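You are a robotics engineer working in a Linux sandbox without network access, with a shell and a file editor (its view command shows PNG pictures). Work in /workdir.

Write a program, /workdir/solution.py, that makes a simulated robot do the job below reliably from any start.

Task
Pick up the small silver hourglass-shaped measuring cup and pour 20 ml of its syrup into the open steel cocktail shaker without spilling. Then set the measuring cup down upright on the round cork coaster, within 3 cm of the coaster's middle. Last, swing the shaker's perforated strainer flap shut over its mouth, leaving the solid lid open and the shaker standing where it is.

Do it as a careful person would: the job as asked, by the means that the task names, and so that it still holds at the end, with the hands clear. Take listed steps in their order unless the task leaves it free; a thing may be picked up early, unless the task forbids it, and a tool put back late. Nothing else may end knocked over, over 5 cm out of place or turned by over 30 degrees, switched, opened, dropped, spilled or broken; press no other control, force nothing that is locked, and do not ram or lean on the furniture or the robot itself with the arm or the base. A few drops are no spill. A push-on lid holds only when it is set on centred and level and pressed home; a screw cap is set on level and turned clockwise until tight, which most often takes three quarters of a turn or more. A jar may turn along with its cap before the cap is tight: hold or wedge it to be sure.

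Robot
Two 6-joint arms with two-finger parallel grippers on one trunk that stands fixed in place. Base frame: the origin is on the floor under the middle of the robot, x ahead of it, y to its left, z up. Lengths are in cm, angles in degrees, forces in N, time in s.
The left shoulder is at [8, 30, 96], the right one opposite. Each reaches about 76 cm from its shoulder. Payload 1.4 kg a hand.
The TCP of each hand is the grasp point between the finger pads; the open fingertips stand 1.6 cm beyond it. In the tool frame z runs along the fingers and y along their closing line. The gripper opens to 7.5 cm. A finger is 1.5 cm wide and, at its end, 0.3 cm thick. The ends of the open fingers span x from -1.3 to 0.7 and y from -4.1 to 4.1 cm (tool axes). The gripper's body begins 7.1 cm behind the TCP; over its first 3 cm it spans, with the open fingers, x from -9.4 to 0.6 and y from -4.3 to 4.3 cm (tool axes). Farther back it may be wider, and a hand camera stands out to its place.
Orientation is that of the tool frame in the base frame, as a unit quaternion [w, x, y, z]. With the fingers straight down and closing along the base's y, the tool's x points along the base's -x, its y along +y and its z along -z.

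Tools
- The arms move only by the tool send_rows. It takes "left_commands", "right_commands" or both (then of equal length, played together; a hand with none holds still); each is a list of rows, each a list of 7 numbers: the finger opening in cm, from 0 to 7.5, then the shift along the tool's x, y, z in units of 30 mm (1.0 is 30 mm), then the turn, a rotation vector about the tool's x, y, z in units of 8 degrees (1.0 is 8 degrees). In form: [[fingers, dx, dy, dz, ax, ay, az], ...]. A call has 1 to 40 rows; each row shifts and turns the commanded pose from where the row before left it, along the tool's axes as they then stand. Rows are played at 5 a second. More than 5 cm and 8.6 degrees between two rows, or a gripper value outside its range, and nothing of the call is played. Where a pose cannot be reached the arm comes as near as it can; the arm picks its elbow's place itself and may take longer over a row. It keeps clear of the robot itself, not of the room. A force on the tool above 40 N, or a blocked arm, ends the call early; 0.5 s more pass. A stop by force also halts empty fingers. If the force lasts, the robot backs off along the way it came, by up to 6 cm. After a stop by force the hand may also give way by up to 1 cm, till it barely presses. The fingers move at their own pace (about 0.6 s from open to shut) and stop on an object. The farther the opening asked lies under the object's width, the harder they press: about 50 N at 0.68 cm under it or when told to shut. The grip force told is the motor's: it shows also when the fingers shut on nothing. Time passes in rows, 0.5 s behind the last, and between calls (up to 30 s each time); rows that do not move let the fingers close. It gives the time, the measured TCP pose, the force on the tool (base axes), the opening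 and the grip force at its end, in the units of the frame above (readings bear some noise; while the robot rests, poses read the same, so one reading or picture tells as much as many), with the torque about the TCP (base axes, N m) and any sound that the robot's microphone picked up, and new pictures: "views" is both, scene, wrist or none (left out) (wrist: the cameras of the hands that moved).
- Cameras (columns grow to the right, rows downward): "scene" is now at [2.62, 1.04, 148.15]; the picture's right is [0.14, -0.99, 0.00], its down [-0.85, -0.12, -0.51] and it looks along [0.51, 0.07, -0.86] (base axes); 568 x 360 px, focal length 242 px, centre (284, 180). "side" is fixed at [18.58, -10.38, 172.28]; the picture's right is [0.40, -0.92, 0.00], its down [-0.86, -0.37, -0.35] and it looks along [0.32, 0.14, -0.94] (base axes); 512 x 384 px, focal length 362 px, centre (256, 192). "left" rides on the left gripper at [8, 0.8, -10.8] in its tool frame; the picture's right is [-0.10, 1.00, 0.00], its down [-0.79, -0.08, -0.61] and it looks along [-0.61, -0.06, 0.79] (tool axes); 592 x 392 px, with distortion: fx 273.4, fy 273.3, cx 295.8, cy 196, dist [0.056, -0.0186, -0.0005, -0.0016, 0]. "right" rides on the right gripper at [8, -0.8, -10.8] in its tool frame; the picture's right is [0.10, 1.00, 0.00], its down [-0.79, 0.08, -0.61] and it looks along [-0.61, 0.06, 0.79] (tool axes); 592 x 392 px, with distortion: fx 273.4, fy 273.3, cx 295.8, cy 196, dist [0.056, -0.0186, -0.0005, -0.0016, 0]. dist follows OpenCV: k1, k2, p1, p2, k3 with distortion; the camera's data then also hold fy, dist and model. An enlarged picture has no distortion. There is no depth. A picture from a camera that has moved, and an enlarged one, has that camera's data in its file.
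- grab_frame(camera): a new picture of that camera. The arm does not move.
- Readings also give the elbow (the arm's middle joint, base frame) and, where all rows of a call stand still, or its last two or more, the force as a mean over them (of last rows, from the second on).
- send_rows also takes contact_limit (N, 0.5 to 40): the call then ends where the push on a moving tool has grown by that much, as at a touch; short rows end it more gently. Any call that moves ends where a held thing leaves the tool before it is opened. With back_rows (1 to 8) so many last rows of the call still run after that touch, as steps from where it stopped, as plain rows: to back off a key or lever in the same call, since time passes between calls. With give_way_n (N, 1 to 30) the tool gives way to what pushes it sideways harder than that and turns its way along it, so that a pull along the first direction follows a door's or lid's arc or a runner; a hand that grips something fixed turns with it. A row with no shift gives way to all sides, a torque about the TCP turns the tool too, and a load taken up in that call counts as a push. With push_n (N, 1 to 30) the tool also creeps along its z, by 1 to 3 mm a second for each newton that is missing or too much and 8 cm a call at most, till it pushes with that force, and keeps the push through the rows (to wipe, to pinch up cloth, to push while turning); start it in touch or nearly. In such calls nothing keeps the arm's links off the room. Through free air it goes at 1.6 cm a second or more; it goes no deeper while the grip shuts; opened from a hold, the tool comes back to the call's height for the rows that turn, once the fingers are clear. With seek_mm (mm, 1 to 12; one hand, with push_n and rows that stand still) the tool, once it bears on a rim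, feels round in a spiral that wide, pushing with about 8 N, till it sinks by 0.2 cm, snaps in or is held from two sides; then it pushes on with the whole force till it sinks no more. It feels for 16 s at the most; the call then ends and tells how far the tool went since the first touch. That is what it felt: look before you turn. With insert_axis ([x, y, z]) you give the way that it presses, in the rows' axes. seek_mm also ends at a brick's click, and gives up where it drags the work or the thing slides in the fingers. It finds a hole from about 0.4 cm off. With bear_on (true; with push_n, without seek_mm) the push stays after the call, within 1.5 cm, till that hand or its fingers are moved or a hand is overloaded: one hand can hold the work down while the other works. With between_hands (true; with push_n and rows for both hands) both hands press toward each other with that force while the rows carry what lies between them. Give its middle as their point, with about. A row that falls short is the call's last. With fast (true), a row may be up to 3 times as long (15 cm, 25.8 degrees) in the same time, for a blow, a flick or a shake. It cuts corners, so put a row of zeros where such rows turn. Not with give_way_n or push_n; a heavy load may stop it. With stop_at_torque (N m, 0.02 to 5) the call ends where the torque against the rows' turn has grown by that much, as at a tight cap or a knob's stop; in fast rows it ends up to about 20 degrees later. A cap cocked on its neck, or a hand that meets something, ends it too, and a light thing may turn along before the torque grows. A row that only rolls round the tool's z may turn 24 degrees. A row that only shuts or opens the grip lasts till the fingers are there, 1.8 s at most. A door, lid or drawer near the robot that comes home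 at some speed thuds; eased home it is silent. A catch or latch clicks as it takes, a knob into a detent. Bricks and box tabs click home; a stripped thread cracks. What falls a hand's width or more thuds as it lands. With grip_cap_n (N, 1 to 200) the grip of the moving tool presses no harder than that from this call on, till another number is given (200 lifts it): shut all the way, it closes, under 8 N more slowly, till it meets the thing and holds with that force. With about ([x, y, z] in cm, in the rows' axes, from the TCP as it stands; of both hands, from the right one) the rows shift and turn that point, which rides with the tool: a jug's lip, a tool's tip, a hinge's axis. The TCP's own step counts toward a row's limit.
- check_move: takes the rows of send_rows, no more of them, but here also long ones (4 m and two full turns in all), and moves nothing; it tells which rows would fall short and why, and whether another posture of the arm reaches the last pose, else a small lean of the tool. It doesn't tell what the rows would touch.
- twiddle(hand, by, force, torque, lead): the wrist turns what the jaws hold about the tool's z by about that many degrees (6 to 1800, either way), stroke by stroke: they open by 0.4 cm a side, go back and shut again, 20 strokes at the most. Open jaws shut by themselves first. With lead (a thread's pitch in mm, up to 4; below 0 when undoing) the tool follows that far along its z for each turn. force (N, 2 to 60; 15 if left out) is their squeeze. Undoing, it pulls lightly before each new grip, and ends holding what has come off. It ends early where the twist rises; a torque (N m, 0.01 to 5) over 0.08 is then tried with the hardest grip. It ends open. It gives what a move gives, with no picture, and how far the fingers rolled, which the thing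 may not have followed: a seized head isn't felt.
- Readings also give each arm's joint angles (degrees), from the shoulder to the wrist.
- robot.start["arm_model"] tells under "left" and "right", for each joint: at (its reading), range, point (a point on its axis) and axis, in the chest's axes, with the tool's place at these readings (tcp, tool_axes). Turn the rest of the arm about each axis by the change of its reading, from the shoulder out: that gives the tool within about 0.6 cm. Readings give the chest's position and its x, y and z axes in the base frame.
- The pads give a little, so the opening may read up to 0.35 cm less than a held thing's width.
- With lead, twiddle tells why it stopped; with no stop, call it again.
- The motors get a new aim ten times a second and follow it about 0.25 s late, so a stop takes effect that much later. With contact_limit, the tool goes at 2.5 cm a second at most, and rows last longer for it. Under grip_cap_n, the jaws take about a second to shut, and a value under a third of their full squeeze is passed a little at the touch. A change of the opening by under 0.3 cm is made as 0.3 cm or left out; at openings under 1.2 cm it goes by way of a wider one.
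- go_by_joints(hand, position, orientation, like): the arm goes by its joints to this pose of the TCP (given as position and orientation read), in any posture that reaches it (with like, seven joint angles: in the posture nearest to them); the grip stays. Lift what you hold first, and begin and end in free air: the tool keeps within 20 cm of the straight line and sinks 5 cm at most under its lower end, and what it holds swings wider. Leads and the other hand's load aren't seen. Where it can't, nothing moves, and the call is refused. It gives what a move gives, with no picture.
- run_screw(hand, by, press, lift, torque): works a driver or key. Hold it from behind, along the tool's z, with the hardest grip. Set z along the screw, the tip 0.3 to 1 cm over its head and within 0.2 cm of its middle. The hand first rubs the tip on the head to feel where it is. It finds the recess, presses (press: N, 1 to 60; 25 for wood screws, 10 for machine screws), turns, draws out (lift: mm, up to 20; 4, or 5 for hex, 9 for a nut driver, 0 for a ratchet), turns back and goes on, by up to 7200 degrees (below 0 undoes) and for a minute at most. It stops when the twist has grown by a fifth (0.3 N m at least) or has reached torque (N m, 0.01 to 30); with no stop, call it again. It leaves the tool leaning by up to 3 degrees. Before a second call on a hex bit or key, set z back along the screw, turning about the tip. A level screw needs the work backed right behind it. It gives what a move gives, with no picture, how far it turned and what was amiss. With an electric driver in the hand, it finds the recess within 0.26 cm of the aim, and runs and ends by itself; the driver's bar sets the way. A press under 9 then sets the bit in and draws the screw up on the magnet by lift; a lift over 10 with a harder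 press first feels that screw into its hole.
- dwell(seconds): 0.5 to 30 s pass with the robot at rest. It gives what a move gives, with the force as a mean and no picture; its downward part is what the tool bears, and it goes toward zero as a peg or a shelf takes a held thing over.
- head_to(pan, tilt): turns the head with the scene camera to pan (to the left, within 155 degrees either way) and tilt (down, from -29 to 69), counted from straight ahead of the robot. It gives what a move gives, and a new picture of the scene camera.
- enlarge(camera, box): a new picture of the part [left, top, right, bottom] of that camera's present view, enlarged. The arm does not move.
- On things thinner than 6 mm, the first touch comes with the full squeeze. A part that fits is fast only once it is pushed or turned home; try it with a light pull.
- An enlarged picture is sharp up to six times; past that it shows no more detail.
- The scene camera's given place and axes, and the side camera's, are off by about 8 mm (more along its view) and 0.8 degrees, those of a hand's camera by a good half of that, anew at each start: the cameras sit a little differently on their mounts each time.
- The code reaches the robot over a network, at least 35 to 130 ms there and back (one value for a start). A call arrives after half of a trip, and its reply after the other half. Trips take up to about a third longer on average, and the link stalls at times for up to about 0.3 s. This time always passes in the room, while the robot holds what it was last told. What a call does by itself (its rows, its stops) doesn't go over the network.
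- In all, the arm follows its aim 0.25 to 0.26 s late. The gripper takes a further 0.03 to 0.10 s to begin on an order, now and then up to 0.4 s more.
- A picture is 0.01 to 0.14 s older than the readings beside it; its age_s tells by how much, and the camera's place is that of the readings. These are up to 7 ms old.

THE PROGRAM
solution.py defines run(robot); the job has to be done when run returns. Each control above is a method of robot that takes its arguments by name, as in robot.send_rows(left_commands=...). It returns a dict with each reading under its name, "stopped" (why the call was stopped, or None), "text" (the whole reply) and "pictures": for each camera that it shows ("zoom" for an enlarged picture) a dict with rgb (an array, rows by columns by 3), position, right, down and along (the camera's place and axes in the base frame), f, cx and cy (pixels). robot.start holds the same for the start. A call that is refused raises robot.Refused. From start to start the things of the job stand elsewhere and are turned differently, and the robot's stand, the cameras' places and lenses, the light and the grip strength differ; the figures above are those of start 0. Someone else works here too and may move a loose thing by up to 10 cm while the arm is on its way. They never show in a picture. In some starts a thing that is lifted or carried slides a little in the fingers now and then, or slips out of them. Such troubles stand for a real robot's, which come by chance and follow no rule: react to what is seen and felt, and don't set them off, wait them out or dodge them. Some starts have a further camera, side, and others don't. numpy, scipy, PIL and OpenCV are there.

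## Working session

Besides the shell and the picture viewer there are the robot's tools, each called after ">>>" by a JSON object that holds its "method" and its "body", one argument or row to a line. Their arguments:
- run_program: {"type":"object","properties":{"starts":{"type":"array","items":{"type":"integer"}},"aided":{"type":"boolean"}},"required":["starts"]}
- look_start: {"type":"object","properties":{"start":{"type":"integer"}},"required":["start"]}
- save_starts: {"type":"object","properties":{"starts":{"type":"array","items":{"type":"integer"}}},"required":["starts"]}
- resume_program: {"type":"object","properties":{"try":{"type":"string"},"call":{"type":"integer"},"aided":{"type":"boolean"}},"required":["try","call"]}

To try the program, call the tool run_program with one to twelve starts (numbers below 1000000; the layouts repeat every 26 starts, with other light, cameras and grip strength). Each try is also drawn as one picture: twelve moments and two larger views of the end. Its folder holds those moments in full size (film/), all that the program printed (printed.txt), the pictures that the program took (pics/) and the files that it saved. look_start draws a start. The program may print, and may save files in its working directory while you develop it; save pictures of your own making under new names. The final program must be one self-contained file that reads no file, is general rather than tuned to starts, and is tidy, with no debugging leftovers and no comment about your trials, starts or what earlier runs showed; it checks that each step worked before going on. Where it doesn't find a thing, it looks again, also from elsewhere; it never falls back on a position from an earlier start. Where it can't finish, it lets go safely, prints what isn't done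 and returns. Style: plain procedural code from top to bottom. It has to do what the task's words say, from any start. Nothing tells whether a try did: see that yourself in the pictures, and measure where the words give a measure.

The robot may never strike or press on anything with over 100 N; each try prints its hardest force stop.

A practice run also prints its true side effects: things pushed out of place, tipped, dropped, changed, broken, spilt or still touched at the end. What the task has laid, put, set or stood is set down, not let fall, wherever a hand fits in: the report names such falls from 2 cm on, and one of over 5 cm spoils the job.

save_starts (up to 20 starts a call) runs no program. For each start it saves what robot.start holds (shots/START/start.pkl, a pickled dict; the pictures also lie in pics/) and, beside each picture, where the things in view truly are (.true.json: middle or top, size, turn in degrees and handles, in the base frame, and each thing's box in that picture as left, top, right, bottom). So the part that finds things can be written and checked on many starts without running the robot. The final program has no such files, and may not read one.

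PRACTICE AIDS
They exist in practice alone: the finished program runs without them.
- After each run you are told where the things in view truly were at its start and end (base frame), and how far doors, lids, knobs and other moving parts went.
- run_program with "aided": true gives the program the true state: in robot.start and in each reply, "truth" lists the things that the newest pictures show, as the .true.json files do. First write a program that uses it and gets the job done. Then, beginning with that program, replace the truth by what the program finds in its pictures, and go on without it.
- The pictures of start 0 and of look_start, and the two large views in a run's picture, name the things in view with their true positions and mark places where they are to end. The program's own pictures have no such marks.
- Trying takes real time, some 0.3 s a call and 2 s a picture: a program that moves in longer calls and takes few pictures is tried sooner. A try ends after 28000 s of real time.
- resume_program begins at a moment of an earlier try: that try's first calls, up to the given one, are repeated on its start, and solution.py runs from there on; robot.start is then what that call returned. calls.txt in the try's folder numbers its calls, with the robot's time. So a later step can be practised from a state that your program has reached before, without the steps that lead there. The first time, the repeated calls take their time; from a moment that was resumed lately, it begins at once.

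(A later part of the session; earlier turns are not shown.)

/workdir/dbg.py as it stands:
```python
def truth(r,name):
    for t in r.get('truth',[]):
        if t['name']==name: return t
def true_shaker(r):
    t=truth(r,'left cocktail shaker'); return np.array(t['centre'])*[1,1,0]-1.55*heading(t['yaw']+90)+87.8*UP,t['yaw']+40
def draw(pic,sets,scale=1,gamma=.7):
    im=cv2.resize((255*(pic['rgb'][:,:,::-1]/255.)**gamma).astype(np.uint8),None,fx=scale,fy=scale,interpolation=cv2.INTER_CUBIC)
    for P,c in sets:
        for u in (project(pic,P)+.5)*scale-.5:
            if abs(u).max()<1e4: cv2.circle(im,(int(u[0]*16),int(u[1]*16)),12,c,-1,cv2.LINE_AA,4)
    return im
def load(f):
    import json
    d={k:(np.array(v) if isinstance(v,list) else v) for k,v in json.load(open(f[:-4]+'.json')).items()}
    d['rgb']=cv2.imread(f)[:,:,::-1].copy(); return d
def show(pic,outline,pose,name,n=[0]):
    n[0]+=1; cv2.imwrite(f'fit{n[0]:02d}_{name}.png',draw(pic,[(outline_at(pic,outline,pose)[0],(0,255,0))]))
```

```bash
cd /workdir; cat parts/60_plan.py
```

```text
# ---------------------------------------------------------------- planning


def wanted_grip(way):
    """The tool's pose in the cup's frame."""
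    return np.array(way[0]), tool_axes(0, way[1])


def grip_of(cup):
    """The tool's pose in the cup's frame, from the cup's pose in the tool frame."""
    grip = inverse(cup)
    return compose((np.zeros(3), turn(-azimuth_of(grip[1][:, 2]) * UP)), grip)


def beside(foot, grip, yaw, back=0.0, up=0.0):
    """The tool's pose at a standing cup, drawn back and raised."""
    return compose(foot, compose((np.zeros(3), turn(yaw * UP)), shifted(grip, [-back, 0, up])))


def stand_ratings(hand, scene, place, grip):
    """The merit of taking or leaving the cup at a place, for each of the YAWS."""
    poses = [beside((place, np.eye(3)), grip, yaw, *offset) for yaw in YAWS for offset in ((0, 0), *STAND_OFF, (0, 7))]
    rating = merit(hand, poses, scene, hand_points(7.5), (1.2, 5.0), ("cup", "top")).reshape(len(YAWS), -1).min(1)
    return 0.9 * rating + 0.1 * np.convolve(np.maximum(rating, -1), np.ones(5) / 5, "same")


def plan_stand(hand, scene, place, grip):
    """The merit and the yaw of the best way to take or leave the cup at a place."""
    rating = stand_ratings(hand, scene, place, grip)
    return rating.max(), YAWS[rating.argmax()]


def top_spots(scene):
    """Rows and columns of places on the worktop, and which of them are free for the cup to stand on."""
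    rows, columns = span(TOP_HALF[0] - 5, 3.5), span(TOP_HALF[1] - 5, 3.5)
    spots = placed(scene["top"], grid(rows, columns, [0.0])).reshape(len(rows), len(columns), 3)
    off_coaster = np.linalg.norm(spots - scene["coaster"][0], axis=-1) > COASTER_RADIUS + 4
    return spots, off_coaster & (outside_things(spots + 3 * UP, scene, ("top", "cup")) > 5)


def nearest(spots, place):
    return np.unravel_index(np.linalg.norm(spots - place, axis=-1).argmin(), spots.shape[:-1])


def carry_costs(hand, scene, place):
    """The cost of carrying the cup by its rim to or from a place, for each of the top's spots, the LIFTS and the YAWS."""
    spots, grip = top_spots(scene)[0], wanted_grip(RIM)
    turned = [beside(ORIGIN, grip, yaw, 0, lift) for lift in LIFTS for yaw in YAWS]
    poses = [shifted(pose, spot) for spot in spots.reshape(-1, 3) for pose in turned]
    rating = merit(hand, poses, scene, hand_points(RIM[2], inverse(grip)), (1.5, 6.0), ("cup", "top"))
    toll = cost_of(rating).reshape(*spots.shape[:2], len(LIFTS), len(YAWS)) + 0.4 * np.arange(len(LIFTS))[:, None] ** 0.5
    total = np.full(toll.shape, np.inf)
    total[nearest(spots, place)][0] = 3 * cost_of(stand_ratings(hand, scene, place, grip))
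    for _ in range(30):
        total = np.minimum(total, toll + grey_erosion(total, structure=-CARRY_EFFORT.reshape(3, 3, 3, 3), mode="nearest"))
    return total


def plan_carry(hand, scene, start, goal):
    """The cost and the stops, as (place, lift, yaw), of the best way to carry the cup by its rim, low over the top."""
    spots, total = top_spots(scene)[0], carry_costs(hand, scene, goal)
    costs = total[nearest(spots, start)][0] + 3 * cost_of(stand_ratings(hand, scene, start, wanted_grip(RIM)))
    states = [(*nearest(spots, start), 0, costs.argmin())]
    while True:
        nearby = np.clip(states[-1] + CARRY_STEPS, 0, np.array(total.shape) - 1)
        onward = total[tuple(nearby.T)] + CARRY_EFFORT
        if onward.min() >= total[states[-1]]:
            break
        states.append(tuple(nearby[onward.argmin()]))
    stops = [(spots[state[:2]], LIFTS[state[2]], YAWS[state[3]]) for state in states]
    return costs.min(), [(start, *stops[0][1:]), *stops[1:-1], (goal, *stops[-1][1:])]


def edge_spots(hand, scene, grip, place):
    """Costs and spots, the best first, for a hand to take or leave the cup by its waist, on its way from or to a place."""
    spots, free = top_spots(scene)
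    carrying, options = {other: carry_costs(other, scene, place)[:, :, 0] for other in SIDE}, []
    for index in map(tuple, np.argwhere(free)):
        rating = plan_stand(hand, scene, spots[index], grip)[0]
        if rating > -0.1:
            onward = [carrying[other][index] + 3 * cost_of(stand_ratings(other, scene, spots[index], wanted_grip(RIM))) for other in SIDE]
            options.append((6 * cost_of(rating) + np.min(onward), spots[index]))
    return sorted(options, key=lambda option: option[0])


def best_spot(options):
    if not options:
        raise Trouble("there is no room for the cup near the worktop's edge")
    LOG("edge", *options[0])
    return options[0][1]


def pouring(shaker, grip, yaw, side, tilt, height):
    """The tool's pose with the cup tipped toward one side of the hand, its lip at a height over the shaker's mouth."""
    way = yaw + side
    R = turn(tilt * heading(way + 90)) @ turn(yaw * UP)
    lip = height * UP - 0.7 * heading(way) - np.interp(tilt, POUR_TILTS[:2], [2.0, 0.0]) * heading(yaw)
    foot = lip - R @ (CUP_R[-1] * heading(side) + CUP_HEIGHT * UP)
    return compose((shaker[0], leaning_to(shaker[1][:, 2])), compose((foot, R), grip))


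def plan_pour(hand, scene, grip):
    """The merit of the best way to pour, low and to the side, as (yaw, side, heights at POUR_TILTS)."""
    facing = azimuth_of(scene["shaker"][0] - shoulder_of(hand))
    options = grid(facing + span(60, 10), [-120, -105, -90, -75, -60, -45, 45, 60, 75, 90, 105, 120])
    heights = np.arange(4.0, 16.1, 1.0)
    poses = [pouring(scene["shaker"], grip, *option, tilt, 0) for tilt in POUR_TILTS for option in options]
    poses = [shifted(pose, height * UP) for height in heights for pose in poses]
    rating = merit(hand, poses, scene, hand_points(WAIST[2], inverse(grip)), (1.0, 3.0), ("cup",))
    rating = rating.reshape(len(heights), len(POUR_TILTS), len(options))
    rating[:, 1:] = np.minimum(rating[:, 1:], np.pad(rating, ((0, 1), (0, 0), (0, 0)), "edge")[1:, :-1])
    cost = cost_of(rating) + 0.012 * heights[:, None, None] * np.sign(POUR_TILTS - 1)[:, None]
    for t in range(len(POUR_TILTS) - 2, -1, -1):
        cost[:, t] += minimum_filter(cost[:, t + 1], (3, 1), mode="nearest")
    h, k = np.unravel_index((cost[:, 0] + 0.006 * np.abs(np.abs(options[:, 1]) - 90)).argmin(), cost[:, 0].shape)
    steps = [h]
    for t in range(1, len(POUR_TILTS)):
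        steps.append(min(np.clip(steps[-1] + np.array([0, -1, 1]), 0, len(heights) - 1), key=lambda h: cost[h, t, k]))
    return min(rating[h, t, k] for t, h in enumerate(steps)), (*options[k], heights[steps])


def plan_view(arm, scene, target, pitches, near):
    """A pose close to another, or pitched down from it, from which the hand's camera sees the target points well."""
    view = masked(moved_camera(arm["view"], arm["seat"]), ORIGIN, in_the_way(arm))
    rays = ray_of(view, grid([0.22, 0.5, 0.78], [0.17, 0.3, 0.45]) * size_of(view))
    spots = np.vstack([view["position"] + distance * rays for distance in (17, 21, 26, 32)])
    across = heading(azimuth_of(near[1][:, 2]) + 90)
    axes = [turn(yaw * UP) @ turn(pitch * across) @ near[1] for yaw in span(60, 15) for pitch in pitches]
    poses = [(target.mean(0) - R @ spot, R) for R in axes for spot in spots]
    seen = np.array([placed(inverse(pose), target) for pose in poses])
    shown = in_view(view, seen, 25).mean(1)
    away = [np.linalg.norm(p - near[0]) + np.linalg.norm(turn_between(R, near[1])) / 4 for p, R in poses]
    rating = merit(arm["hand"], poses, scene, hand_points(arm["width"], arm["cup"]), (2.0, 6.0))
    k = (np.minimum(rating, 0.5 + 0.3 * rating) + 2 * np.minimum(rating, 0) + 1.5 * shown - 0.012 * np.array(away)).argmax()
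    if rating[k] < 0:
        raise Trouble("the hand finds no place to look from")
    return poses[k]


def plan_clearing(hand, scene, pose):
    """A pose in free air, from which the shut fingers come straight to a pose near the shaker."""
    back = -pose[1][:, 2]
    ways = unit(grid([0, 0.5, 1], [0, 1], [-1, 0, 1])[3:] @ np.array([UP, back, unit(np.cross(UP, back))]))
    poses = [shifted(pose, way * distance) for way in ways for distance in (1.5, 3, 4.5, 6)]
    cost = cost_of(merit(hand, poses, scene, hand_points(0), (0.3, 3.5)))
    return poses[4 * cost.reshape(-1, 4).sum(1).argmin() + 3]


def plan_route(arm, scene, goal):
    """The merit and the waypoints of a clear way from where the hand is to a goal."""
    start, hand = arm["pose"], arm["hand"]

    def aside(pose, height, back):
        return shifted(pose, max(height - pose[0][2], 0) * UP - back * heading(azimuth_of(pose[0] - shoulder_of(hand))))

    routes = [[goal]]
    for height, first, second in grid([0, 88, 94, 100, 106], [0, 7, 14], [0, 7, 14]):
        routes.append([aside(start, height, first), aside(goal, height, second), goal])
    halfway = start[1] @ turn(turn_between(start[1], goal[1]) / 2)
    for hub in grid([34, 42], SIDE[hand] * np.array([2, 14, 26]), [96, 103, 110]):
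        routes.append([aside(start, start[0][2] + 4, 0), (hub, halfway), aside(goal, goal[0][2] + 4, 0), goal])
    paths = [sum((between(a, b, 2.0, 9.0) for a, b in zip([start] + route, route)), []) for route in routes]
    rating = merit(hand, [start] + sum(paths, []), scene, hand_points(arm["width"], arm["cup"]), (1.2, 5.5))
    parts = np.split(rating[1:] - min(rating[0], rating[-1], 0), np.cumsum([len(path) for path in paths])[:-1])
    k = np.argmax([3 * part.min() - 0.1 * (1 - part).sum() - 0.02 * len(part) for part in parts])
    return parts[k].min(), routes[k]


def pushing(shaker, R, spots, opening):
    """For shut fingers with axes R: the TCP places at which they touch the strainer from outside, at spots on it."""
    hinge, up, normal, axis = flap_frame(0, opening)
    origin, F = compose(shaker, (hinge, np.stack([up, axis, normal], 1)))
    tip = np.array([0.2, 0, 1.5])
    fingers = (finger_points(0, 0.4)[np.abs(finger_points(0, 0.4)[:, 2]) < 3.4] - tip) @ R.transpose(0, 2, 1) @ F
    u, s, w = np.moveaxis(fingers[:, None] + spots[:, None], -1, 0)
    on_tab = (np.abs(u - 8.2) < 1.3) & (np.abs(s) < 0.9)
    lift = np.where(on_tab, 0.25 - w, np.where(np.hypot(u - HINGE_RADIUS, s) < 3.2, -w, -9)).max(-1)
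    return (origin + (spots + lift[..., None] * UP) @ F.T - (R @ tip)[:, None]).reshape(-1, 3), F[:, 2]


def push_costs(hand, scene, R, opening):
    """For each of the axes at each of the PUSH_SPOTS: the places and costs of touching the strainer, and of standing off it."""
    axes, now = np.repeat(R, len(PUSH_SPOTS), 0), dict(scene, opening=opening)
    touching, normal = pushing(scene["shaker"], R, PUSH_SPOTS * [1, 1, 0], opening)
    hooking = axes[:, :, 2] @ normal
    slant = np.minimum((0.9 - hooking) / 0.7, (opening / 40 - 0.1 - hooking) / 0.5)
    places = touching, touching + 1.7 * unit(normal - np.maximum(hooking, 0)[:, None] * axes[:, :, 2])
    usable, costs = slant > -0.1, []
    for p in places:
        poses, rating = list(zip(p[usable], axes[usable])), np.full(len(p), -3.0)
        if poses:
            rating[usable] = np.minimum(merit(hand, poses, now, body_points(), (0.3, 2.8)),
                                        merit(hand, poses, now, finger_points(0), (0.3, 2.8), ("strainer", "tin")))
        usable = rating > -0.3
        costs.append(cost_of(np.minimum(rating, slant)) + np.tile(PUSH_SPOTS[:, 2], len(R)))
    return places, costs


def plan_push(hand, scene):
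    """The cost and the poses of the best stroke toward shutting the strainer; the first and last stand off it.

    The hand may turn a little from stop to stop. The stroke ends early where starting afresh is easier than going on.
    """
    facing = azimuth_of(scene["shaker"][0] - shoulder_of(hand))
    ranges = facing + span(60, 10), [7, 11, 16, 22, 29, 37, 46, 56, 67], span(75, 25)
    R = np.array([tool_axes(*angles) for angles in grid(*ranges)])
    shape = (*map(len, ranges), len(PUSH_SPOTS))
    stops = [push_costs(hand, scene, R, angle) for angle in np.linspace(scene["opening"], 0, int(scene["opening"] / 11) + 2)]
    touch, off = np.moveaxis(np.reshape([costs for _, costs in stops], (len(stops), 2, *shape)), 1, 0)
    changes = grid([-1, 0, 1], [-1, 0, 1], [-1, 0, 1], [0])
    effort = 0.05 * np.abs(changes).sum(1)
    going_on, ending = [np.full(shape, np.inf)], [touch[-1] + off[-1]]
    for k in range(len(stops) - 2, -1, -1):
        rest = np.minimum(going_on[0], ending[0])
        going_on.insert(0, touch[k] + grey_erosion(rest, structure=-effort.reshape(3, 3, 3, 1), mode="nearest"))
        ending.insert(0, touch[k] + off[k] + 1.0 + (off[k] + going_on[0]).min())
    total = off[0] + going_on[0]
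    states = [np.unravel_index(total.argmin(), shape)]
    for k in range(1, len(stops)):
        nearby = np.clip(states[-1] + changes, 0, np.array(shape) - 1)
        states.append(tuple(nearby[(np.minimum(going_on[k], ending[k])[tuple(nearby.T)] + effort).argmin()]))
        if ending[k][states[-1]] < going_on[k][states[-1]]:
            break
    picks = [np.ravel_multi_index(state, shape) for state in states]
    visits = [(0, 1)] + [(k, 0) for k in range(len(picks))] + [(len(picks) - 1, 1)]
    poses = [(stops[k][0][standing_off][picks[k]], R[picks[k] // len(PUSH_SPOTS)]) for k, standing_off in visits]
    global DBG; DBG=(np.array([-np.log(1e-9+stops[k][1][o][picks[k]]-PUSH_SPOTS[states[k][3],2])/5 for k,o in visits]),[''.join('%x'%x for x in s) for s in states])
    return total.min(), poses, scene["opening"] * (1 - (len(picks) - 1) / (len(stops) - 1))
```

```bash
cd /workdir; cat parts/70_job.py; cat log.py; cat build.sh
```

```text
# ---------------------------------------------------------------- the steps of the job


def travel(robot, arm, scene, goal):
    rating, route = plan_route(arm, scene, goal)
    LOG("route", rating, len(route), goal)
    if rating < -0.1:
        raise Trouble(f"the {arm['hand']} hand has no clear way")
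    arm["lead"], arm["way_back"] = ORIGIN, []
    move(robot, arm, route, step=3.0 if arm["cup"] is None else 2.0)


def park(robot, arm, scene):
    goal = parked(arm["hand"])
    if np.linalg.norm(arm["pose"][0] - goal[0]) > 3:
        travel(robot, arm, scene, goal)
        if np.linalg.norm(arm["pose"][0] - goal[0]) > 1.8:
            arm["aim"] = arm["pose"]


def find_things(robot, arms, scene):
    """Find the things with the head's camera and, where that fails for those of the job, from the parked hands."""
    missing = {"shaker", "coaster", "cup"} - set(look_over(robot, scene, ["shaker", "coaster", "cup", "glass"]))
    for take in [partial(head_picture, robot, scene)] + [partial(hand_picture, robot, arm) for arm in arms.values()]:
        if missing:
            afresh = {key: value for key, value in scene.items() if key not in missing}
            missing -= set(survey(take, afresh, missing))
            scene.update(afresh)
    if missing:
        raise Trouble(f"can't find the {' or the '.join(missing)}")


def undisturbed(robot, scene, names):
    """Check that nobody has moved the things. Gives the names of those that the head's camera sees."""
    found = look_over(robot, dict(scene), names)
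    for name, distance in found.items():
        if distance > 2.0:
            raise Trouble(f"the {name} has been moved")
    return found


def confirm(robot, arm, scene, name):
    """On arriving before a thing: see that all stands as planned, and take its exact place from the hand."""
    undisturbed(robot, scene, standing(scene))
    if not sight(robot, arm, scene, name, 4.0):
        raise Trouble(f"the hand's camera doesn't find the {name}")


def pick_up(robot, arm, scene, way, yaw):
    def at_cup(*offset):
        return beside(scene["cup"], wanted_grip(way), yaw, *offset)

    set_fingers(robot, arm, 7.5)
    travel(robot, arm, scene, at_cup(*STAND_OFF[-1]))
    confirm(robot, arm, scene, "cup")
    for k in 1, 0:
        arm["way_back"] = [at_cup(*offset) for offset in STAND_OFF[k:]]
        go_to(robot, arm, at_cup(*STAND_OFF[k]), within=0.35, angle=1.5)
        if not sight(robot, arm, scene, "cup", 1.5):
            raise Trouble("the cup has gone from before the fingers")
    go_to(robot, arm, at_cup(), 0.8, within=0.2, angle=1.2)
    set_fingers(robot, arm, 0.0, 8, grip_cap_n=GRIP_FORCE)
    if abs(arm["width"] - way[2]) > 0.5:
        set_fingers(robot, arm, 7.5)
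        raise Trouble("the fingers haven't closed on the cup as they should")
    lifted, cup = at_cup(0, LIFTS[0]), scene.pop("cup")
    arm.update(cup=compose(inverse(arm["pose"]), cup), way=way, held_width=arm["width"], lean=cup[1][:, 2] @ turn(yaw * UP),
               most_lean=7, way_back=[])
    go_to(robot, arm, lifted, 0.8, within=0.4, angle=1.5)
    check_grip(robot, arm)


def upright(arm, place, yaw):
    """The pose of a cup that stands at a place, in the terms of this hand's readings."""
    return place, leaning_to(turn(yaw * UP) @ arm["lean"])


def standing_grip(arm):
    """The grip on the cup. If it has swung in the fingers, it may lean a little to keep the hand's camera up."""
    grip = grip_of(arm["cup"])
    short = np.clip(arm["way"][1] - 3 - (angle_between(grip[1][:, 2], UP) - 90), 0, arm["most_lean"])
    return compose((np.zeros(3), turn(short * LEFT)), grip)


def holding_over(arm, place, yaw, lift):
    return beside(upright(arm, place, yaw), standing_grip(arm), yaw, 0, lift)


def set_down(robot, arm, scene, place, yaw):
    """Lower the cup, which is held over a place, till it stands; let go and draw back."""
    go_to(robot, arm, holding_over(arm, place, yaw, LIFTS[0] - 0.4), within=0.4)
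    press_down(robot, arm, holding_over(arm, place, yaw, 0)[0][2])
    scene["cup"], grip = upright(arm, compose(arm["pose"], arm["cup"])[0], yaw), standing_grip(arm)
    arm.update(cup=None, way_back=[beside(scene["cup"], grip, yaw, *offset) for offset in STAND_OFF])
    set_fingers(robot, arm, 7.5)
    back_out(robot, arm)
    park(robot, arm, scene)


def back_out(robot, arm):
    way_back, arm["way_back"] = arm["way_back"], []
    if way_back:
        move(robot, arm, way_back, 1.2, 4.0)


def stand_at(robot, arm, scene, place):
    """Bring the cup to a place by any clear way, and leave it there."""
    rating, yaw = plan_stand(arm["hand"], scene, place, standing_grip(arm))
    if rating < -0.1:
        raise Trouble("the place for the cup is out of reach")
    travel(robot, arm, scene, holding_over(arm, place, yaw, 7))
    check_grip(robot, arm)
    undisturbed(robot, scene, standing(scene))
    set_down(robot, arm, scene, place, yaw)


def shift_cup(robot, arms, scene, goal):
    """Move the standing cup to another place. Held by its rim, it goes low over the top, so that it can't fall far."""
    plans = {hand: plan_carry(hand, scene, scene["cup"][0], goal) for hand in SIDE}
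    hand = min(plans, key=lambda hand: plans[hand][0])
    (cost, stops), arm, offset = plans[hand], arms[hand], scene["offset"]
    LOG("carry", hand, cost, len(stops), max(stop[1] for stop in stops), stops[0][2], stops[-1][2])
    if cost > 40:
        raise Trouble("there is no clear way for the cup")
    pick_up(robot, arm, scene, RIM, stops[0][2])
    for k, (place, lift, yaw) in enumerate(stops[1:], 2):
        place = place + scene["offset"] - offset
        go_to(robot, arm, holding_over(arm, place, yaw, lift), 1.0, within=0.6, angle=2.0)
        check_grip(robot, arm)
        if grip_of(arm["cup"])[0][2] > RIM[0][2] + 1.5:
            raise Trouble("the cup slides in the fingers")
        if k % 3 == (len(stops) - 2) % 3:
            undisturbed(robot, scene, standing(scene))
    set_down(robot, arm, scene, place, yaw)
    find_things(robot, arms, scene)


def cup_content(robot, scene, most):
    """The syrup in the standing cup, in ml and no more than given, as the head's camera sees it; None if it doesn't show."""
    volumes, cup = [], scene["cup"]
    for _ in range(3):
        pic = head_picture(robot, scene, round_about("cup", cup[0]))
        cup, quality = locate(pic, cup_outline, cup, 0.5, 0.5, [0.5, 0.5, 0.01])
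        level, strength = syrup_level(pic, cup, np.interp(most, VOLUMES, LEVELS))
        LOG("level", level, strength, quality, pic, cup_outline, cup)
        if quality > 0.4 and strength > 0.2:
            volumes.append(np.interp(level, LEVELS, VOLUMES))
    return np.median(volumes) if volumes else None


def tipped(arm, scene, plan, tilt):
    yaw, side, heights = plan
    return pouring(scene["shaker"], grip_of(arm["cup"]), yaw, side, tilt, np.interp(tilt, POUR_TILTS, heights))


def pour(robot, arm, scene, tilt):
    """Tip the cup over the shaker's mouth up to a tilt, as the hand's camera measures it against the shaker."""
    plan = plan_pour(arm["hand"], scene, grip_of(arm["cup"]))[1]
    target = placed(scene["shaker"], shaker_outline(np.array([0, 0, 50.0]))[0][::6])
    travel(robot, arm, scene, plan_view(arm, scene, target, [0], tipped(arm, scene, plan, 0)))
    check_grip(robot, arm)
    confirm(robot, arm, scene, "shaker")
    rating, plan = plan_pour(arm["hand"], scene, grip_of(arm["cup"]))
    LOG("pour", rating, np.hstack(plan))
    if rating < -0.15:
        raise Trouble("the shaker is out of reach")
    travel(robot, arm, scene, tipped(arm, scene, plan, 0))
    check_grip(robot, arm)
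    now = 0
    for stop, angle in (POUR_TILTS[1], 4.0), (40, 1.5), (tilt - 8, 1.5), (tilt - 1.5, 1.2):
        arm["way_back"] = [tipped(arm, scene, plan, t) for t in np.linspace(now, 0, 6)]
        move(robot, arm, [tipped(arm, scene, plan, t) for t in np.linspace(now, stop, 5)[1:]], 0.8, angle)
        now = stop
        seen_from_above = stop == POUR_TILTS[1] and undisturbed(robot, scene, ["shaker"])
        check_grip(robot, arm)
        if not (sight(robot, arm, scene, "shaker", 2.0) or seen_from_above or stop > POUR_TILTS[1]):
            raise Trouble("the shaker doesn't show under the cup")
        go_to(robot, arm, tipped(arm, scene, plan, now), within=0.5, angle=1.5)
        LOG("tilt", now, angle_between(compose(arm["pose"], arm["cup"])[1][:, 2], scene["shaker"][1][:, 2]))
    go_to(robot, arm, tipped(arm, scene, plan, tilt), within=0.6, angle=0.7)
    play(robot, arm, [arm["aim"]] * 20)
    check_grip(robot, arm)
    LOG("tilt", tilt, angle_between(compose(arm["pose"], arm["cup"])[1][:, 2], scene["shaker"][1][:, 2]))
    move(robot, arm, [tipped(arm, scene, plan, t) for t in np.linspace(tilt, 0, 8)[1:]], 1.2, 4.0)
    arm["way_back"] = []


def read_opening(robot, scene):
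    """Measure the strainer's angle with the head's camera."""
    pic = head_picture(robot, scene, ball(scene["shaker"][0] + 2 * UP, 10))
    shaker, _ = locate(pic, outline_of(scene, "shaker"), scene["shaker"], 1.0, 1.0, [1, 1, 2])
    angle, score = strainer_angle(pic, shaker)
    LOG("opening", angle, score, pic, lambda eye: shaker_outline(eye, angle), shaker)
    scene["opening"] = angle


def push_strainer(robot, arms, scene):
    """One stroke of the shut fingers that swings the strainer toward the mouth."""
    plans = {hand: plan_push(hand, scene) for hand in SIDE}
    hand = min(plans, key=lambda hand: plans[hand][0])
    arm = arms[hand]
    set_fingers(robot, arm, 0.0, 6)
    target = placed(scene["shaker"], shaker_outline(np.array([0, 0, 50.0]), scene["opening"])[0][::6])
    travel(robot, arm, scene, plan_view(arm, scene, target, [0, 10, 20], plans[hand][1][0]))
    confirm(robot, arm, scene, "shaker")
    cost, poses, end = plan_push(hand, scene)
    LOG("push", hand, cost, end, *DBG)
    if cost > 25:
        raise Trouble("the strainer is out of reach")
    poses = [plan_clearing(hand, scene, poses[0]), *poses, plan_clearing(hand, dict(scene, opening=end), poses[-1])]
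    stroke = [compose(inverse(scene["shaker"]), pose) for pose in poses]
    travel(robot, arm, scene, poses[0])
    trim(robot, arm, poses[0], 0.4)
    seen_from_above = undisturbed(robot, scene, ["shaker"])
    if not (sight(robot, arm, scene, "shaker", 1.5) or seen_from_above):
        raise Trouble("the shaker has gone from before the fingers")
    poses = [compose(scene["shaker"], pose) for pose in stroke]
    for k, opening in enumerate([scene["opening"], *np.linspace(scene["opening"], end, len(poses) - 4)], 1):
        arm["way_back"] = poses[:k][::-1]
        go_to(robot, arm, poses[k], 0.8, within=0.35, angle=2.0)
        scene["opening"] = opening
    if end == 0:
        press_down(robot, arm, poses[-3][0][2])
    arm["way_back"] = []
    move(robot, arm, poses[-2:], step=0.8)
    park(robot, arm, scene)


def stand_at_edge(robot, arm, scene):
    """Leave the cup, which is held by its waist, near the worktop's edge; it leans no more than it must for that."""
    for most_lean in 7, 11, 15:
        arm["most_lean"] = most_lean
        options = edge_spots(arm["hand"], scene, standing_grip(arm), scene["coaster"][0])
        if options and options[0][0] < 6:
            break
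    stand_at(robot, arm, scene, best_spot(options))


def take_by_waist(robot, arms, scene):
    """Pick the cup up with a hand that can pour from it, after moving it near the worktop's edge if need be."""
    grip = wanted_grip(WAIST)
    hand = max(SIDE, key=lambda hand: min(plan_pour(hand, scene, grip)[0], 0.1) + 0.01 * SIDE[hand])
    if plan_stand(hand, scene, scene["cup"][0], grip)[0] < 0.2:
        shift_cup(robot, arms, scene, best_spot(edge_spots(hand, scene, grip, scene["cup"][0])))
    rating, yaw = plan_stand(hand, scene, scene["cup"][0], grip)
    LOG("waist", hand, rating, yaw)
    if rating < -0.1:
        raise Trouble("the cup's waist is out of reach")
    pick_up(robot, arms[hand], scene, WAIST, yaw)
    return arms[hand]


def pour_dose(robot, arms, scene, job):
    """Pour till the cup has lost the dose. Each further pour tips it farther, by what is still missing."""
    for _ in range(4):
        content = cup_content(robot, scene, job["keep"] + 7 if "aim" in job else VOLUMES[-1])
        LOG("content", content, job)
        if content is None and "aim" not in job:
            shift_cup(robot, arms, scene, best_spot(edge_spots("left", scene, wanted_grip(WAIST), scene["cup"][0])))
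            continue
        if content is None or content < job.setdefault("keep", content - DOSE) + 1.5:
            return
        aim = job["aim"] - 0.8 * (content - job["keep"]) if "aim" in job else job["keep"]
        arm = take_by_waist(robot, arms, scene)
        pour(robot, arm, scene, np.interp(aim, KEPT, KEPT_TILTS))
        job["aim"] = aim
        stand_at_edge(robot, arm, scene)
        find_things(robot, arms, scene)
    raise Trouble("the dose isn't reached")


def off_centre(scene):
    return np.linalg.norm((scene["cup"][0] - scene["coaster"][0])[:2])


def leave_cup(robot, arms, scene, job):
    for _ in range(3):
        if off_centre(scene) > 2.0:
            shift_cup(robot, arms, scene, scene["coaster"][0])
    if off_centre(scene) > 2.0:
        raise Trouble("the cup stands off the coaster's middle")


def shut_strainer(robot, arms, scene, job):
    read_opening(robot, scene)
    for _ in range(3):
        if scene["opening"] > 3:
            push_strainer(robot, arms, scene)
            read_opening(robot, scene)
    if scene["opening"] > 3:
        raise Trouble("the strainer still stands open")


def recover(robot, arms, scene):
    """After a trouble: back out of any tight place, stand the cup on the worktop and clear the view."""
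    for arm in arms.values():
        if arm["cup"] is not None and arm["width"] < LOST_WIDTH:
            arm.update(cup=None, way_back=arm["way_back"] or [shifted(arm["pose"], 6 * UP)])
        back_out(robot, arm)
        if arm["cup"] is not None:
            look_over(robot, scene, standing(scene))
            if arm["way"] == WAIST:
                stand_at_edge(robot, arm, scene)
            else:
                spots, free = top_spots(scene)
                place, yaw = spots[free][nearest(spots[free], placed(arm["pose"], arm["cup"][0]))], azimuth_of(arm["pose"][1][:, 2])
                move(robot, arm, [shifted(arm["pose"], LIFTS[0] * UP)], step=0.8)
                set_down(robot, arm, scene, place, yaw)
        park(robot, arm, scene)


def get_bearings(robot, arms):
    """Clear the view, find the worktop and the things on it, and set the arms' readings right by them."""
    for hand, arm in arms.items():
        move(robot, arm, [parked(hand)], step=3.0)
    scene = find_top(robot)
    find_things(robot, arms, scene)
    for arm in arms.values():
        calibrate(robot, arm, scene)
    return scene


def run(robot):
    arms = {hand: new_arm(robot, hand) for hand in SIDE}
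    steps = [(pour_dose, "pouring 20 ml"), (leave_cup, "setting the cup on the coaster"), (shut_strainer, "shutting the strainer")]
    scene, job = None, {}
    for attempts_left in range(10, -1, -1):
        try:
            if scene is None:
                scene = get_bearings(robot, arms)
            else:
                recover(robot, arms, scene)
                if attempts_left < 2:
                    break
                find_things(robot, arms, scene)
            while steps:
                steps[0][0](robot, arms, scene, job)
                steps.pop(0)
            print("Done.")
            return
        except (Trouble, robot.Refused) as trouble:
            print(f"Trouble: {trouble}")
            LOG("TROUBLE", trouble)
    print("Not done:", ", ".join(text for _, text in steps))
import time as _time
_LOG={'n':0,'t':0,'truth':{},'f':None}
def LOG(kind,*a):
    if _LOG['f'] is None: _LOG['f']=open('log.txt','w'); np.set_printoptions(precision=2,suppress=True,linewidth=200)
    a=list(a)
    if kind=='prior': _LOG['prior']=a; return
    if kind=='rows':
        hand,n,r,arm=a; _LOG['t']=r['time']; _LOG['reply']=r
        extra=[l for l in r['text'].split('\n') if 'reach' in l or 'heard' in l]
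        a=[hand[0],n,arm['pose'][0].round(1),'lag',(arm['pose'][0]-arm['aim'][0]).round(1),'lead',arm['lead'][0].round(1),'F',np.array(r[hand+'_contact_force']),'w',r[hand+'_gripper_width'],'q',np.array(r[hand+'_joint angles']).round(),r['stopped'] or '',*extra]
    elif len(a)>=3 and isinstance(a[-3],dict) and 'rgb' in a[-3]:
        pic,outline,pose=a[-3:]; _LOG['n']+=1; a=a[:-3]+['lean',np.degrees(pose[1][:2,2]),'#%d'%_LOG['n']]
        im=draw(pic,[(outline_at(pic,outline,pose)[0],(0,255,0))])
        if 'mask' in pic: im[pic['mask']>0,2]=np.minimum(im[pic['mask']>0,2].astype(int)+50,255)
        cv2.imwrite(f"fit{_LOG['n']:02d}_{kind}.jpg",im)
        import pickle,gzip; pickle.dump(({k:v for k,v in pic.items() if isinstance(k,str) and k!='gradient'},pose,_LOG.get('prior'),dict(_LOG['truth']),_LOG.get('reply',{}).get('time')),gzip.open(f"{kind}{_LOG['n']:02d}.pkl.gz",'wb',1))
    f=lambda x: f'{x:.2f}' if isinstance(x,(float,np.floating)) else (f'{x[0]} z{x[1][:,2]}' if isinstance(x,tuple) and len(x)==2 and np.shape(x[1])==(3,3) else str(x))
    print(f"{_LOG['t']:.0f}",kind,*map(f,a),file=_LOG['f'],flush=True)
_run=run
def run(robot):
    enlarge=robot.enlarge
    def spy(**k):
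        r=enlarge(**k)
        for t in r.get('truth',[]): _LOG['truth'][t['name']]=t
        j=truth(r,'jigger')
        if j and k['camera']!='scene': LOG('   true cup',j['centre'],j['tilt'])
        return r
    try: robot.enlarge=spy
    except Exception as e: print('no spy',e)
    t=_time.time(); _run(robot); print('real',round(_time.time()-t),'s')
#!/bin/bash
# dev build: parts + (optional experiment files) + logging
cd /workdir; cat parts/*.py dbg.py "$@" log.py > solution.py; python3 -m py_compile solution.py && python3 -m pyflakes solution.py 2>/dev/null
```

```bash
cd /workdir; grep -v " rows \| survey " runs/025_start18/log.txt | cut -c1-220 | head -80; cat runs/025_start18/printed.txt
```

```text
7    true cup [27.9, 3.5, 76.4] 0
7 calibrate left [-0.92  3.29 -2.23] [1.12 0.29 0.23] 0.65 lean [-1.75 -1.12] #1
7    true cup [27.9, 3.5, 76.4] 0
7 calibrate right [ 4.02  0.12 -5.12] [ 0.14  0.05 -0.04] 0.59 lean [0.32 4.79] #2
7 level 7.75 0.42 0.72 lean [0.17 0.  ] #3
7 level 7.77 0.51 0.70 lean [ 0.24 -0.05] #4
7 level 7.76 0.46 0.70 lean [ 0.28 -0.07] #5
7 content 24.09 {}
7 waist left 0.21 -90
7 route 0.75 3 [28.45 12.89 79.5 ] z[-0.   -0.94 -0.34]
20    true cup [27.9, 3.5, 76.4] 0
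20 sight cup [-0.42 -0.62 -0.92] 0.45 lean [ 1.65 -4.53] #6
27    true cup [27.9, 3.5, 76.4] 0
27 sight cup [ 0.01 -0.51 -0.11] 0.58 lean [ 1.29 -3.76] #7
29    true cup [27.9, 3.5, 76.4] 0
29 sight cup [-0.01 -0.25 -0.02] 0.65 lean [ 0.3  -2.19] #8
39    true cup [27.9, 3.3, 78.3] 4
39 grip [ 2.57 -0.08  1.02] z[-0.95  0.01 -0.3 ] 0.55 lean [ 1.14 -5.33] #9
39 route 0.40 3 [34.4   2.25 85.49] z[ 0.06 -0.95 -0.3 ]
44    true cup [33.7, 3.2, 87.4] 0
44 grip [ 2.65 -0.01  0.75] z[-0.95  0.01 -0.32] 0.64 lean [0.35 0.2 ] #10
44    true cup [33.7, 3.2, 87.4] 0
44 sight shaker [ 0.37 -0.13  0.45] 0.61 lean [ 0.4  -1.45] #11
44 pour 0.85 [-61.46  90.    12.    11.    10.     9.     8.     9.    10.  ]
44 route 0.47 4 [42.16 -4.81 93.18] z[ 0.45 -0.82 -0.34]
53    true cup [42.1, -3.5, 94.8] 7
53 grip [2.8  0.02 0.55] z[-0.98 -0.01 -0.22] 0.66 lean [ 3.13 -7.77] #12
56    true cup [41.4, -5.7, 94.3] 18
56 grip [2.78 0.04 0.61] z[-0.97 -0.01 -0.22] 0.59 lean [16.47  6.26] #13
56    true cup [41.4, -5.7, 94.3] 18
56 sight shaker [-0.45 -0.19  0.19] 0.61 lean [-0.14 -1.41] #14
62 tilt 18.00 18.04
66    true cup [40.0, -6.8, 95.8] 39
66 grip [2.82 0.08 0.54] z[-0.97 -0.01 -0.23] 0.62 lean [31.03 17.65] #15
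66    true cup [40.0, -6.8, 95.8] 39
66 sight shaker [ 0.88 -0.28  0.02] 0.66 lean [-0.4  -0.43] #16
70 tilt 40 40.08
74    true cup [40.6, -7.1, 96.3] 62
74 grip [ 2.85 -0.02  0.55] z[-0.98  0.01 -0.22] 0.50 lean [45.27 23.62] #17
74    true cup [40.6, -7.1, 96.3] 62
74 sight shaker [-0.37  0.14 -0.09] 0.59 lean [-0.07 -0.66] #18
76 tilt 62.67 63.13
79    true cup [40.4, -7.1, 96.8] 69
79 grip [2.81 0.06 0.65] z[-0.97 -0.01 -0.24] 0.54 lean [46.35 26.27] #19
79    true cup [40.4, -7.1, 96.8] 69
79 sight shaker [ 0.04  0.02 -0.01] 0.58 lean [-0.04 -0.54] #20
82 tilt 69.17 69.61
88    true cup [40.3, -6.9, 97.5] 70
88 grip [2.78 0.04 0.65] z[-0.97 -0.01 -0.24] 0.51 lean [47.52 25.48] #21
88 tilt 70.67 70.53
93 edge 3.69 [ 48.2  -17.79  71.52]
93 route -0.07 3 [ 48.75 -17.67  81.35] z[ 0.93  0.16 -0.33]
103    true cup [50.3, -17.0, 83.1] 15
103 grip [3.03 0.06 0.19] z[-1.  -0.  -0.1] 0.55 lean [13.39  2.43] #22
116 pressed [1.68 1.54 1.03 0.7  0.33 0.25 0.22 0.16]
122 route 0.10 3 [30. 35. 96.] z[ 0.44 -0.37 -0.82]
128 level 4.95 0.88 0.67 lean [ 0.18 -0.21] #23
128 level 4.95 0.86 0.66 lean [ 0.32 -0.37] #24
128 level 4.96 0.81 0.67 lean [ 0.37 -0.36] #25
128 content 4.03 {'keep': np.float64(4.092235167509859), 'aim': np.float64(4.092235167509859)}
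128 carry right 0.44 3 2.20 60 50
128 route 1.00 1 [ 46.79 -25.91  82.42] z[ 0.43  0.75 -0.5 ]
135    true cup [50.5, -17.4, 76.4] 0
135 sight cup [-0.39  0.83  0.53] 0.62 lean [1.09 2.35] #26
143    true cup [50.5, -17.4, 76.4] 0
143 sight cup [ 0.11  0.12 -0.1 ] 0.56 lean [1.17 1.33] #27
147    true cup [50.5, -17.4, 76.4] 0
147 sight cup [0.15 0.07 0.03] 0.64 lean [0.24 0.56] #28
159    true cup [50.2, -17.3, 78.4] 1
159 grip [5.51 0.1  2.34] z[-0.86 -0.02 -0.52] 0.57 lean [ 0.79 -0.84] #29
166    true cup [55.2, -18.6, 79.0] 1
166 grip [5.5  0.06 2.35] z[-0.86 -0.01 -0.51] 0.68 lean [-0.15  0.47] #30
169    true cup [57.9, -16.1, 78.1] 12
169 grip [6.09 0.73 4.5 ] z[-0.82 -0.06 -0.56] 0.54 lean [-0.34 -3.85] #31
169 TROUBLE the cup slides in the fingers
186 pressed [2.04 1.7  1.49 1.37 1.39 1.39 1.35 1.31]
192 route 0.09 3 [ 30. -35.  96.] z[ 0.44  0.37 -0.82]
196    true cup [57.2, -7.1, 76.4] 0
196    true cup [57.2, -7.1, 76.4] 0
196 carry right 52.47 6 2.20 90 50
Trouble: the cup slides in the fingers
Trouble: there is no clear way for the cup
Trouble: there is no clear way for the cup
Trouble: there is no clear way for the cup
Trouble: there is no clear way for the cup
Trouble: there is no clear way for the cup
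Trouble: there is no clear way for the cup
Trouble: there is no clear way for the cup
Trouble: there is no clear way for the cup
Not done: setting the cup on the coaster, shutting the strainer
real 655 s
```

```bash
cd /workdir; grep -v " rows \| survey \|true cup" runs/025_start5/log.txt | cut -c1-200 | head -120; cat runs/025_start5/printed.txt
```

```text
7 calibrate left [-1.5   2.91  5.12] [ 1.73  2.39 -0.25] 0.60 lean [-3.59 -4.06] #1
7 calibrate right [-0.09 -1.8  -4.06] [0.34 0.83 0.53] 0.55 lean [0.31 0.8 ] #2
7 level 7.93 0.66 0.84 lean [ 0.25 -0.06] #3
7 level 7.92 0.60 0.85 lean [ 0.35 -0.07] #4
7 level 7.91 0.58 0.84 lean [ 0.48 -0.09] #5
7 content 25.77 {}
7 edge 2.01 [44.64 -4.24 72.  ]
7 carry right 0.51 4 2.20 80 80
7 route 1.00 3 [33.47 -5.93 82.9 ] z[ 0.15  0.85 -0.5 ]
21 sight cup [-1.06 -1.52  0.26] 0.75 lean [ 0.18 -1.63] #6
30 sight cup [-0.03 -0.18  0.05] 0.65 lean [-0.07 -1.87] #7
33 sight cup [0.08 0.15 0.08] 0.82 lean [ 0.83 -0.44] #8
43 grip [5.63 0.16 2.13] z[-0.87 -0.   -0.5 ] 0.66 lean [1.36 0.07] #9
46 grip [5.61 0.16 2.16] z[-0.87 -0.   -0.5 ] 0.66 lean [ 0.6  -0.36] #10
50 grip [5.56 0.08 2.15] z[-0.86  0.01 -0.5 ] 0.69 lean [-0.23 -0.02] #11
52 grip [5.59 0.14 2.17] z[-0.86  0.   -0.51] 0.68 lean [ 0.89 -0.99] #12
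63 pressed [1.75 1.4  1.16 0.98 0.68 0.37 0.17 0.02 0.   0.01]
69 route 1.00 1 [ 30. -35.  96.] z[ 0.44  0.37 -0.82]
73 waist left 0.14 20
73 route 0.17 4 [35.8  -8.27 79.89] z[ 0.88  0.32 -0.34]
81 sight cup [-0.65 -0.14 -1.15] 0.67 lean [ 4.36 -2.4 ] #13
89 sight cup [ 0.39 -0.   -0.01] 0.66 lean [ 3.84 -1.89] #14
95 sight cup [ 0.08 -0.04  0.05] 0.57 lean [ 4.15 -1.91] #15
108 grip [ 2.57 -0.01  0.59] z[-0.95 -0.   -0.31] 0.62 lean [ 6.34 -1.53] #16
108 route 0.57 4 [40.96  3.2  86.41] z[ 0.92  0.22 -0.31]
113 grip [ 2.88 -0.02  0.32] z[-0.98  0.   -0.18] 0.65 lean [7.64 2.  ] #17
113 sight shaker [ 0.43 -0.8   0.66] 0.74 lean [ 2.58 -2.44] #18
113 pour 0.84 [17.75 90.   12.   11.   10.    9.    8.    8.    9.  ]
113 route 0.47 4 [44.31 10.58 93.71] z[ 0.93  0.31 -0.21]
122 grip [ 2.95  0.02 -0.  ] z[-1.   -0.01 -0.03] 0.63 lean [11.11 -0.73] #19
125 grip [ 3.03 -0.   -0.09] z[-1.   -0.   -0.05] 0.69 lean [-3.23 13.65] #20
125 sight shaker [ 0.11  0.46 -0.31] 0.74 lean [ 1.71 -3.5 ] #21
129 tilt 18.00 17.35
133 grip [ 2.97 -0.02  0.03] z[-1.   -0.   -0.04] 0.59 lean [-8.91 31.97] #22
133 sight shaker [ 0.15 -0.04 -0.08] 0.75 lean [ 0.57 -3.74] #23
135 tilt 40 39.38
139 grip [ 2.95 -0.08 -0.08] z[-1.    0.01 -0.02] 0.56 lean [-12.84  45.25] #24
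139 sight shaker [-0.41 -0.58 -0.16] 0.59 lean [ 1.49 -2.46] #25
142 tilt 59.52 59.11
145 grip [ 3.1  -0.07 -0.23] z[-1.    0.01  0.07] 0.61 lean [-10.68  49.45] #26
145 sight shaker [0.35 0.85 0.08] 0.61 lean [ 1.1  -3.22] #27
147 tilt 66.02 66.08
153 grip [ 3.09 -0.07 -0.24] z[-1.    0.01  0.07] 0.65 lean [-16.25  48.93] #28
153 tilt 67.52 67.53
158 edge 6.17 [54.36 28.45 71.46]
158 route 0.75 3 [55.1  27.15 81.36] z[ 0.75 -0.61 -0.25]
170 grip [ 3.   -0.01 -0.04] z[-1.   -0.    0.04] 0.65 lean [ 11.33 -13.76] #29
183 pressed [ 1.79  1.63  1.09  0.78  0.49  0.18 -0.08 -0.31 -0.32 -0.37]
189 route 0.95 1 [30. 35. 96.] z[ 0.44 -0.37 -0.82]
192 level 6.24 0.12 0.28 lean [ 0.06 -0.06] #30
192 level 6.22 0.13 0.29 lean [ 0.12 -0.12] #31
192 level 6.21 0.15 0.29 lean [-0.02  0.17] #32
192 content None {'keep': np.float64(5.7739993290330105), 'aim': np.float64(5.7739993290330105)}
192 carry left 4.61 11 12.20 -60 -40
192 route 1.00 1 [51.11 34.16 82.36] z[ 0.43 -0.75 -0.5 ]
201 sight cup [-0.61  1.27 -0.04] 0.67 lean [ 1.72 -3.85] #33
209 sight cup [-0.19  0.33 -0.11] 0.58 lean [ 0.64 -3.46] #34
213 sight cup [-0.23  0.34  0.25] 0.64 lean [ 2.38 -3.43] #35
224 grip [5.39 0.06 2.85] z[-0.86 -0.02 -0.51] 0.66 lean [ 1.5  -3.48] #36
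228 grip [ 5.19 -0.08  3.04] z[-0.82  0.   -0.58] 0.67 lean [0.77 1.  ] #37
230 grip [ 5.25 -0.22  2.9 ] z[-0.84  0.02 -0.54] 0.66 lean [ 2.67 -5.48] #38
234 grip [ 5.24 -0.23  2.92] z[-0.83  0.01 -0.55] 0.71 lean [ 0.36 -3.32] #39
239 grip [ 5.27 -0.23  2.92] z[-0.85  0.02 -0.53] 0.75 lean [ 1.38 -5.37] #40
241 grip [ 4.76 -0.49  3.22] z[-0.73  0.03 -0.69] 0.43 lean [0.04 6.72] #41
250 grip [ 5.15 -0.82  2.78] z[-0.83  0.08 -0.55] 0.67 lean [  6.42 -10.12] #42
258 grip [ 5.18 -0.8   2.76] z[-0.83  0.08 -0.55] 0.72 lean [ 1.87 -3.42] #43
264 grip [ 5.17 -0.81  2.77] z[-0.83  0.09 -0.55] 0.61 lean [ 2.96 -2.15] #44
270 grip [ 5.14 -0.79  2.83] z[-0.83  0.08 -0.55] 0.68 lean [ 2.32 -2.99] #45
272 grip [ 5.12 -0.78  2.77] z[-0.83  0.08 -0.55] 0.72 lean [ 3.3  -2.18] #46
289 pressed [ 2.24  1.88  1.55  1.32  1.1   0.77  0.42  0.16 -0.11 -0.24 -0.27 -0.31]
295 route 0.54 4 [30. 35. 96.] z[ 0.44 -0.37 -0.82]
300 opening 101.00 0.53 lean [ 0.04 -0.54] #47
317 route 1.00 1 [ 49.43  13.17 109.95] z[ 0.14  0.86 -0.48]
323 sight shaker [ 0.06 -2.    0.93] 0.67 lean [-0.66  0.33] #48
323 push right 0.12 0.00 [0.98 0.98 1.   1.   1.   1.   1.   1.   1.   1.   1.   0.76 0.76] ['a410', 'a410', 'a410', 'a410', 'a410', 'a410', 'a410', 'a410', 'a410', 'a410', 'a410']
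323 route 0.54 3 [54.15 10.71 96.97] z[ 0.01  0.87 -0.48]
332 sight shaker [ 0.37 -0.3   0.37] 0.73 lean [ 0.7 -1.6] #49
367 pressed [ 0.01 -0.29 -0.43 -0.46 -0.49]
372 route 0.96 1 [ 30. -35.  96.] z[ 0.44  0.37 -0.82]
376 opening 0 0.47 lean [ 0.49 -0.64] #50
Done.
real 826 s
```

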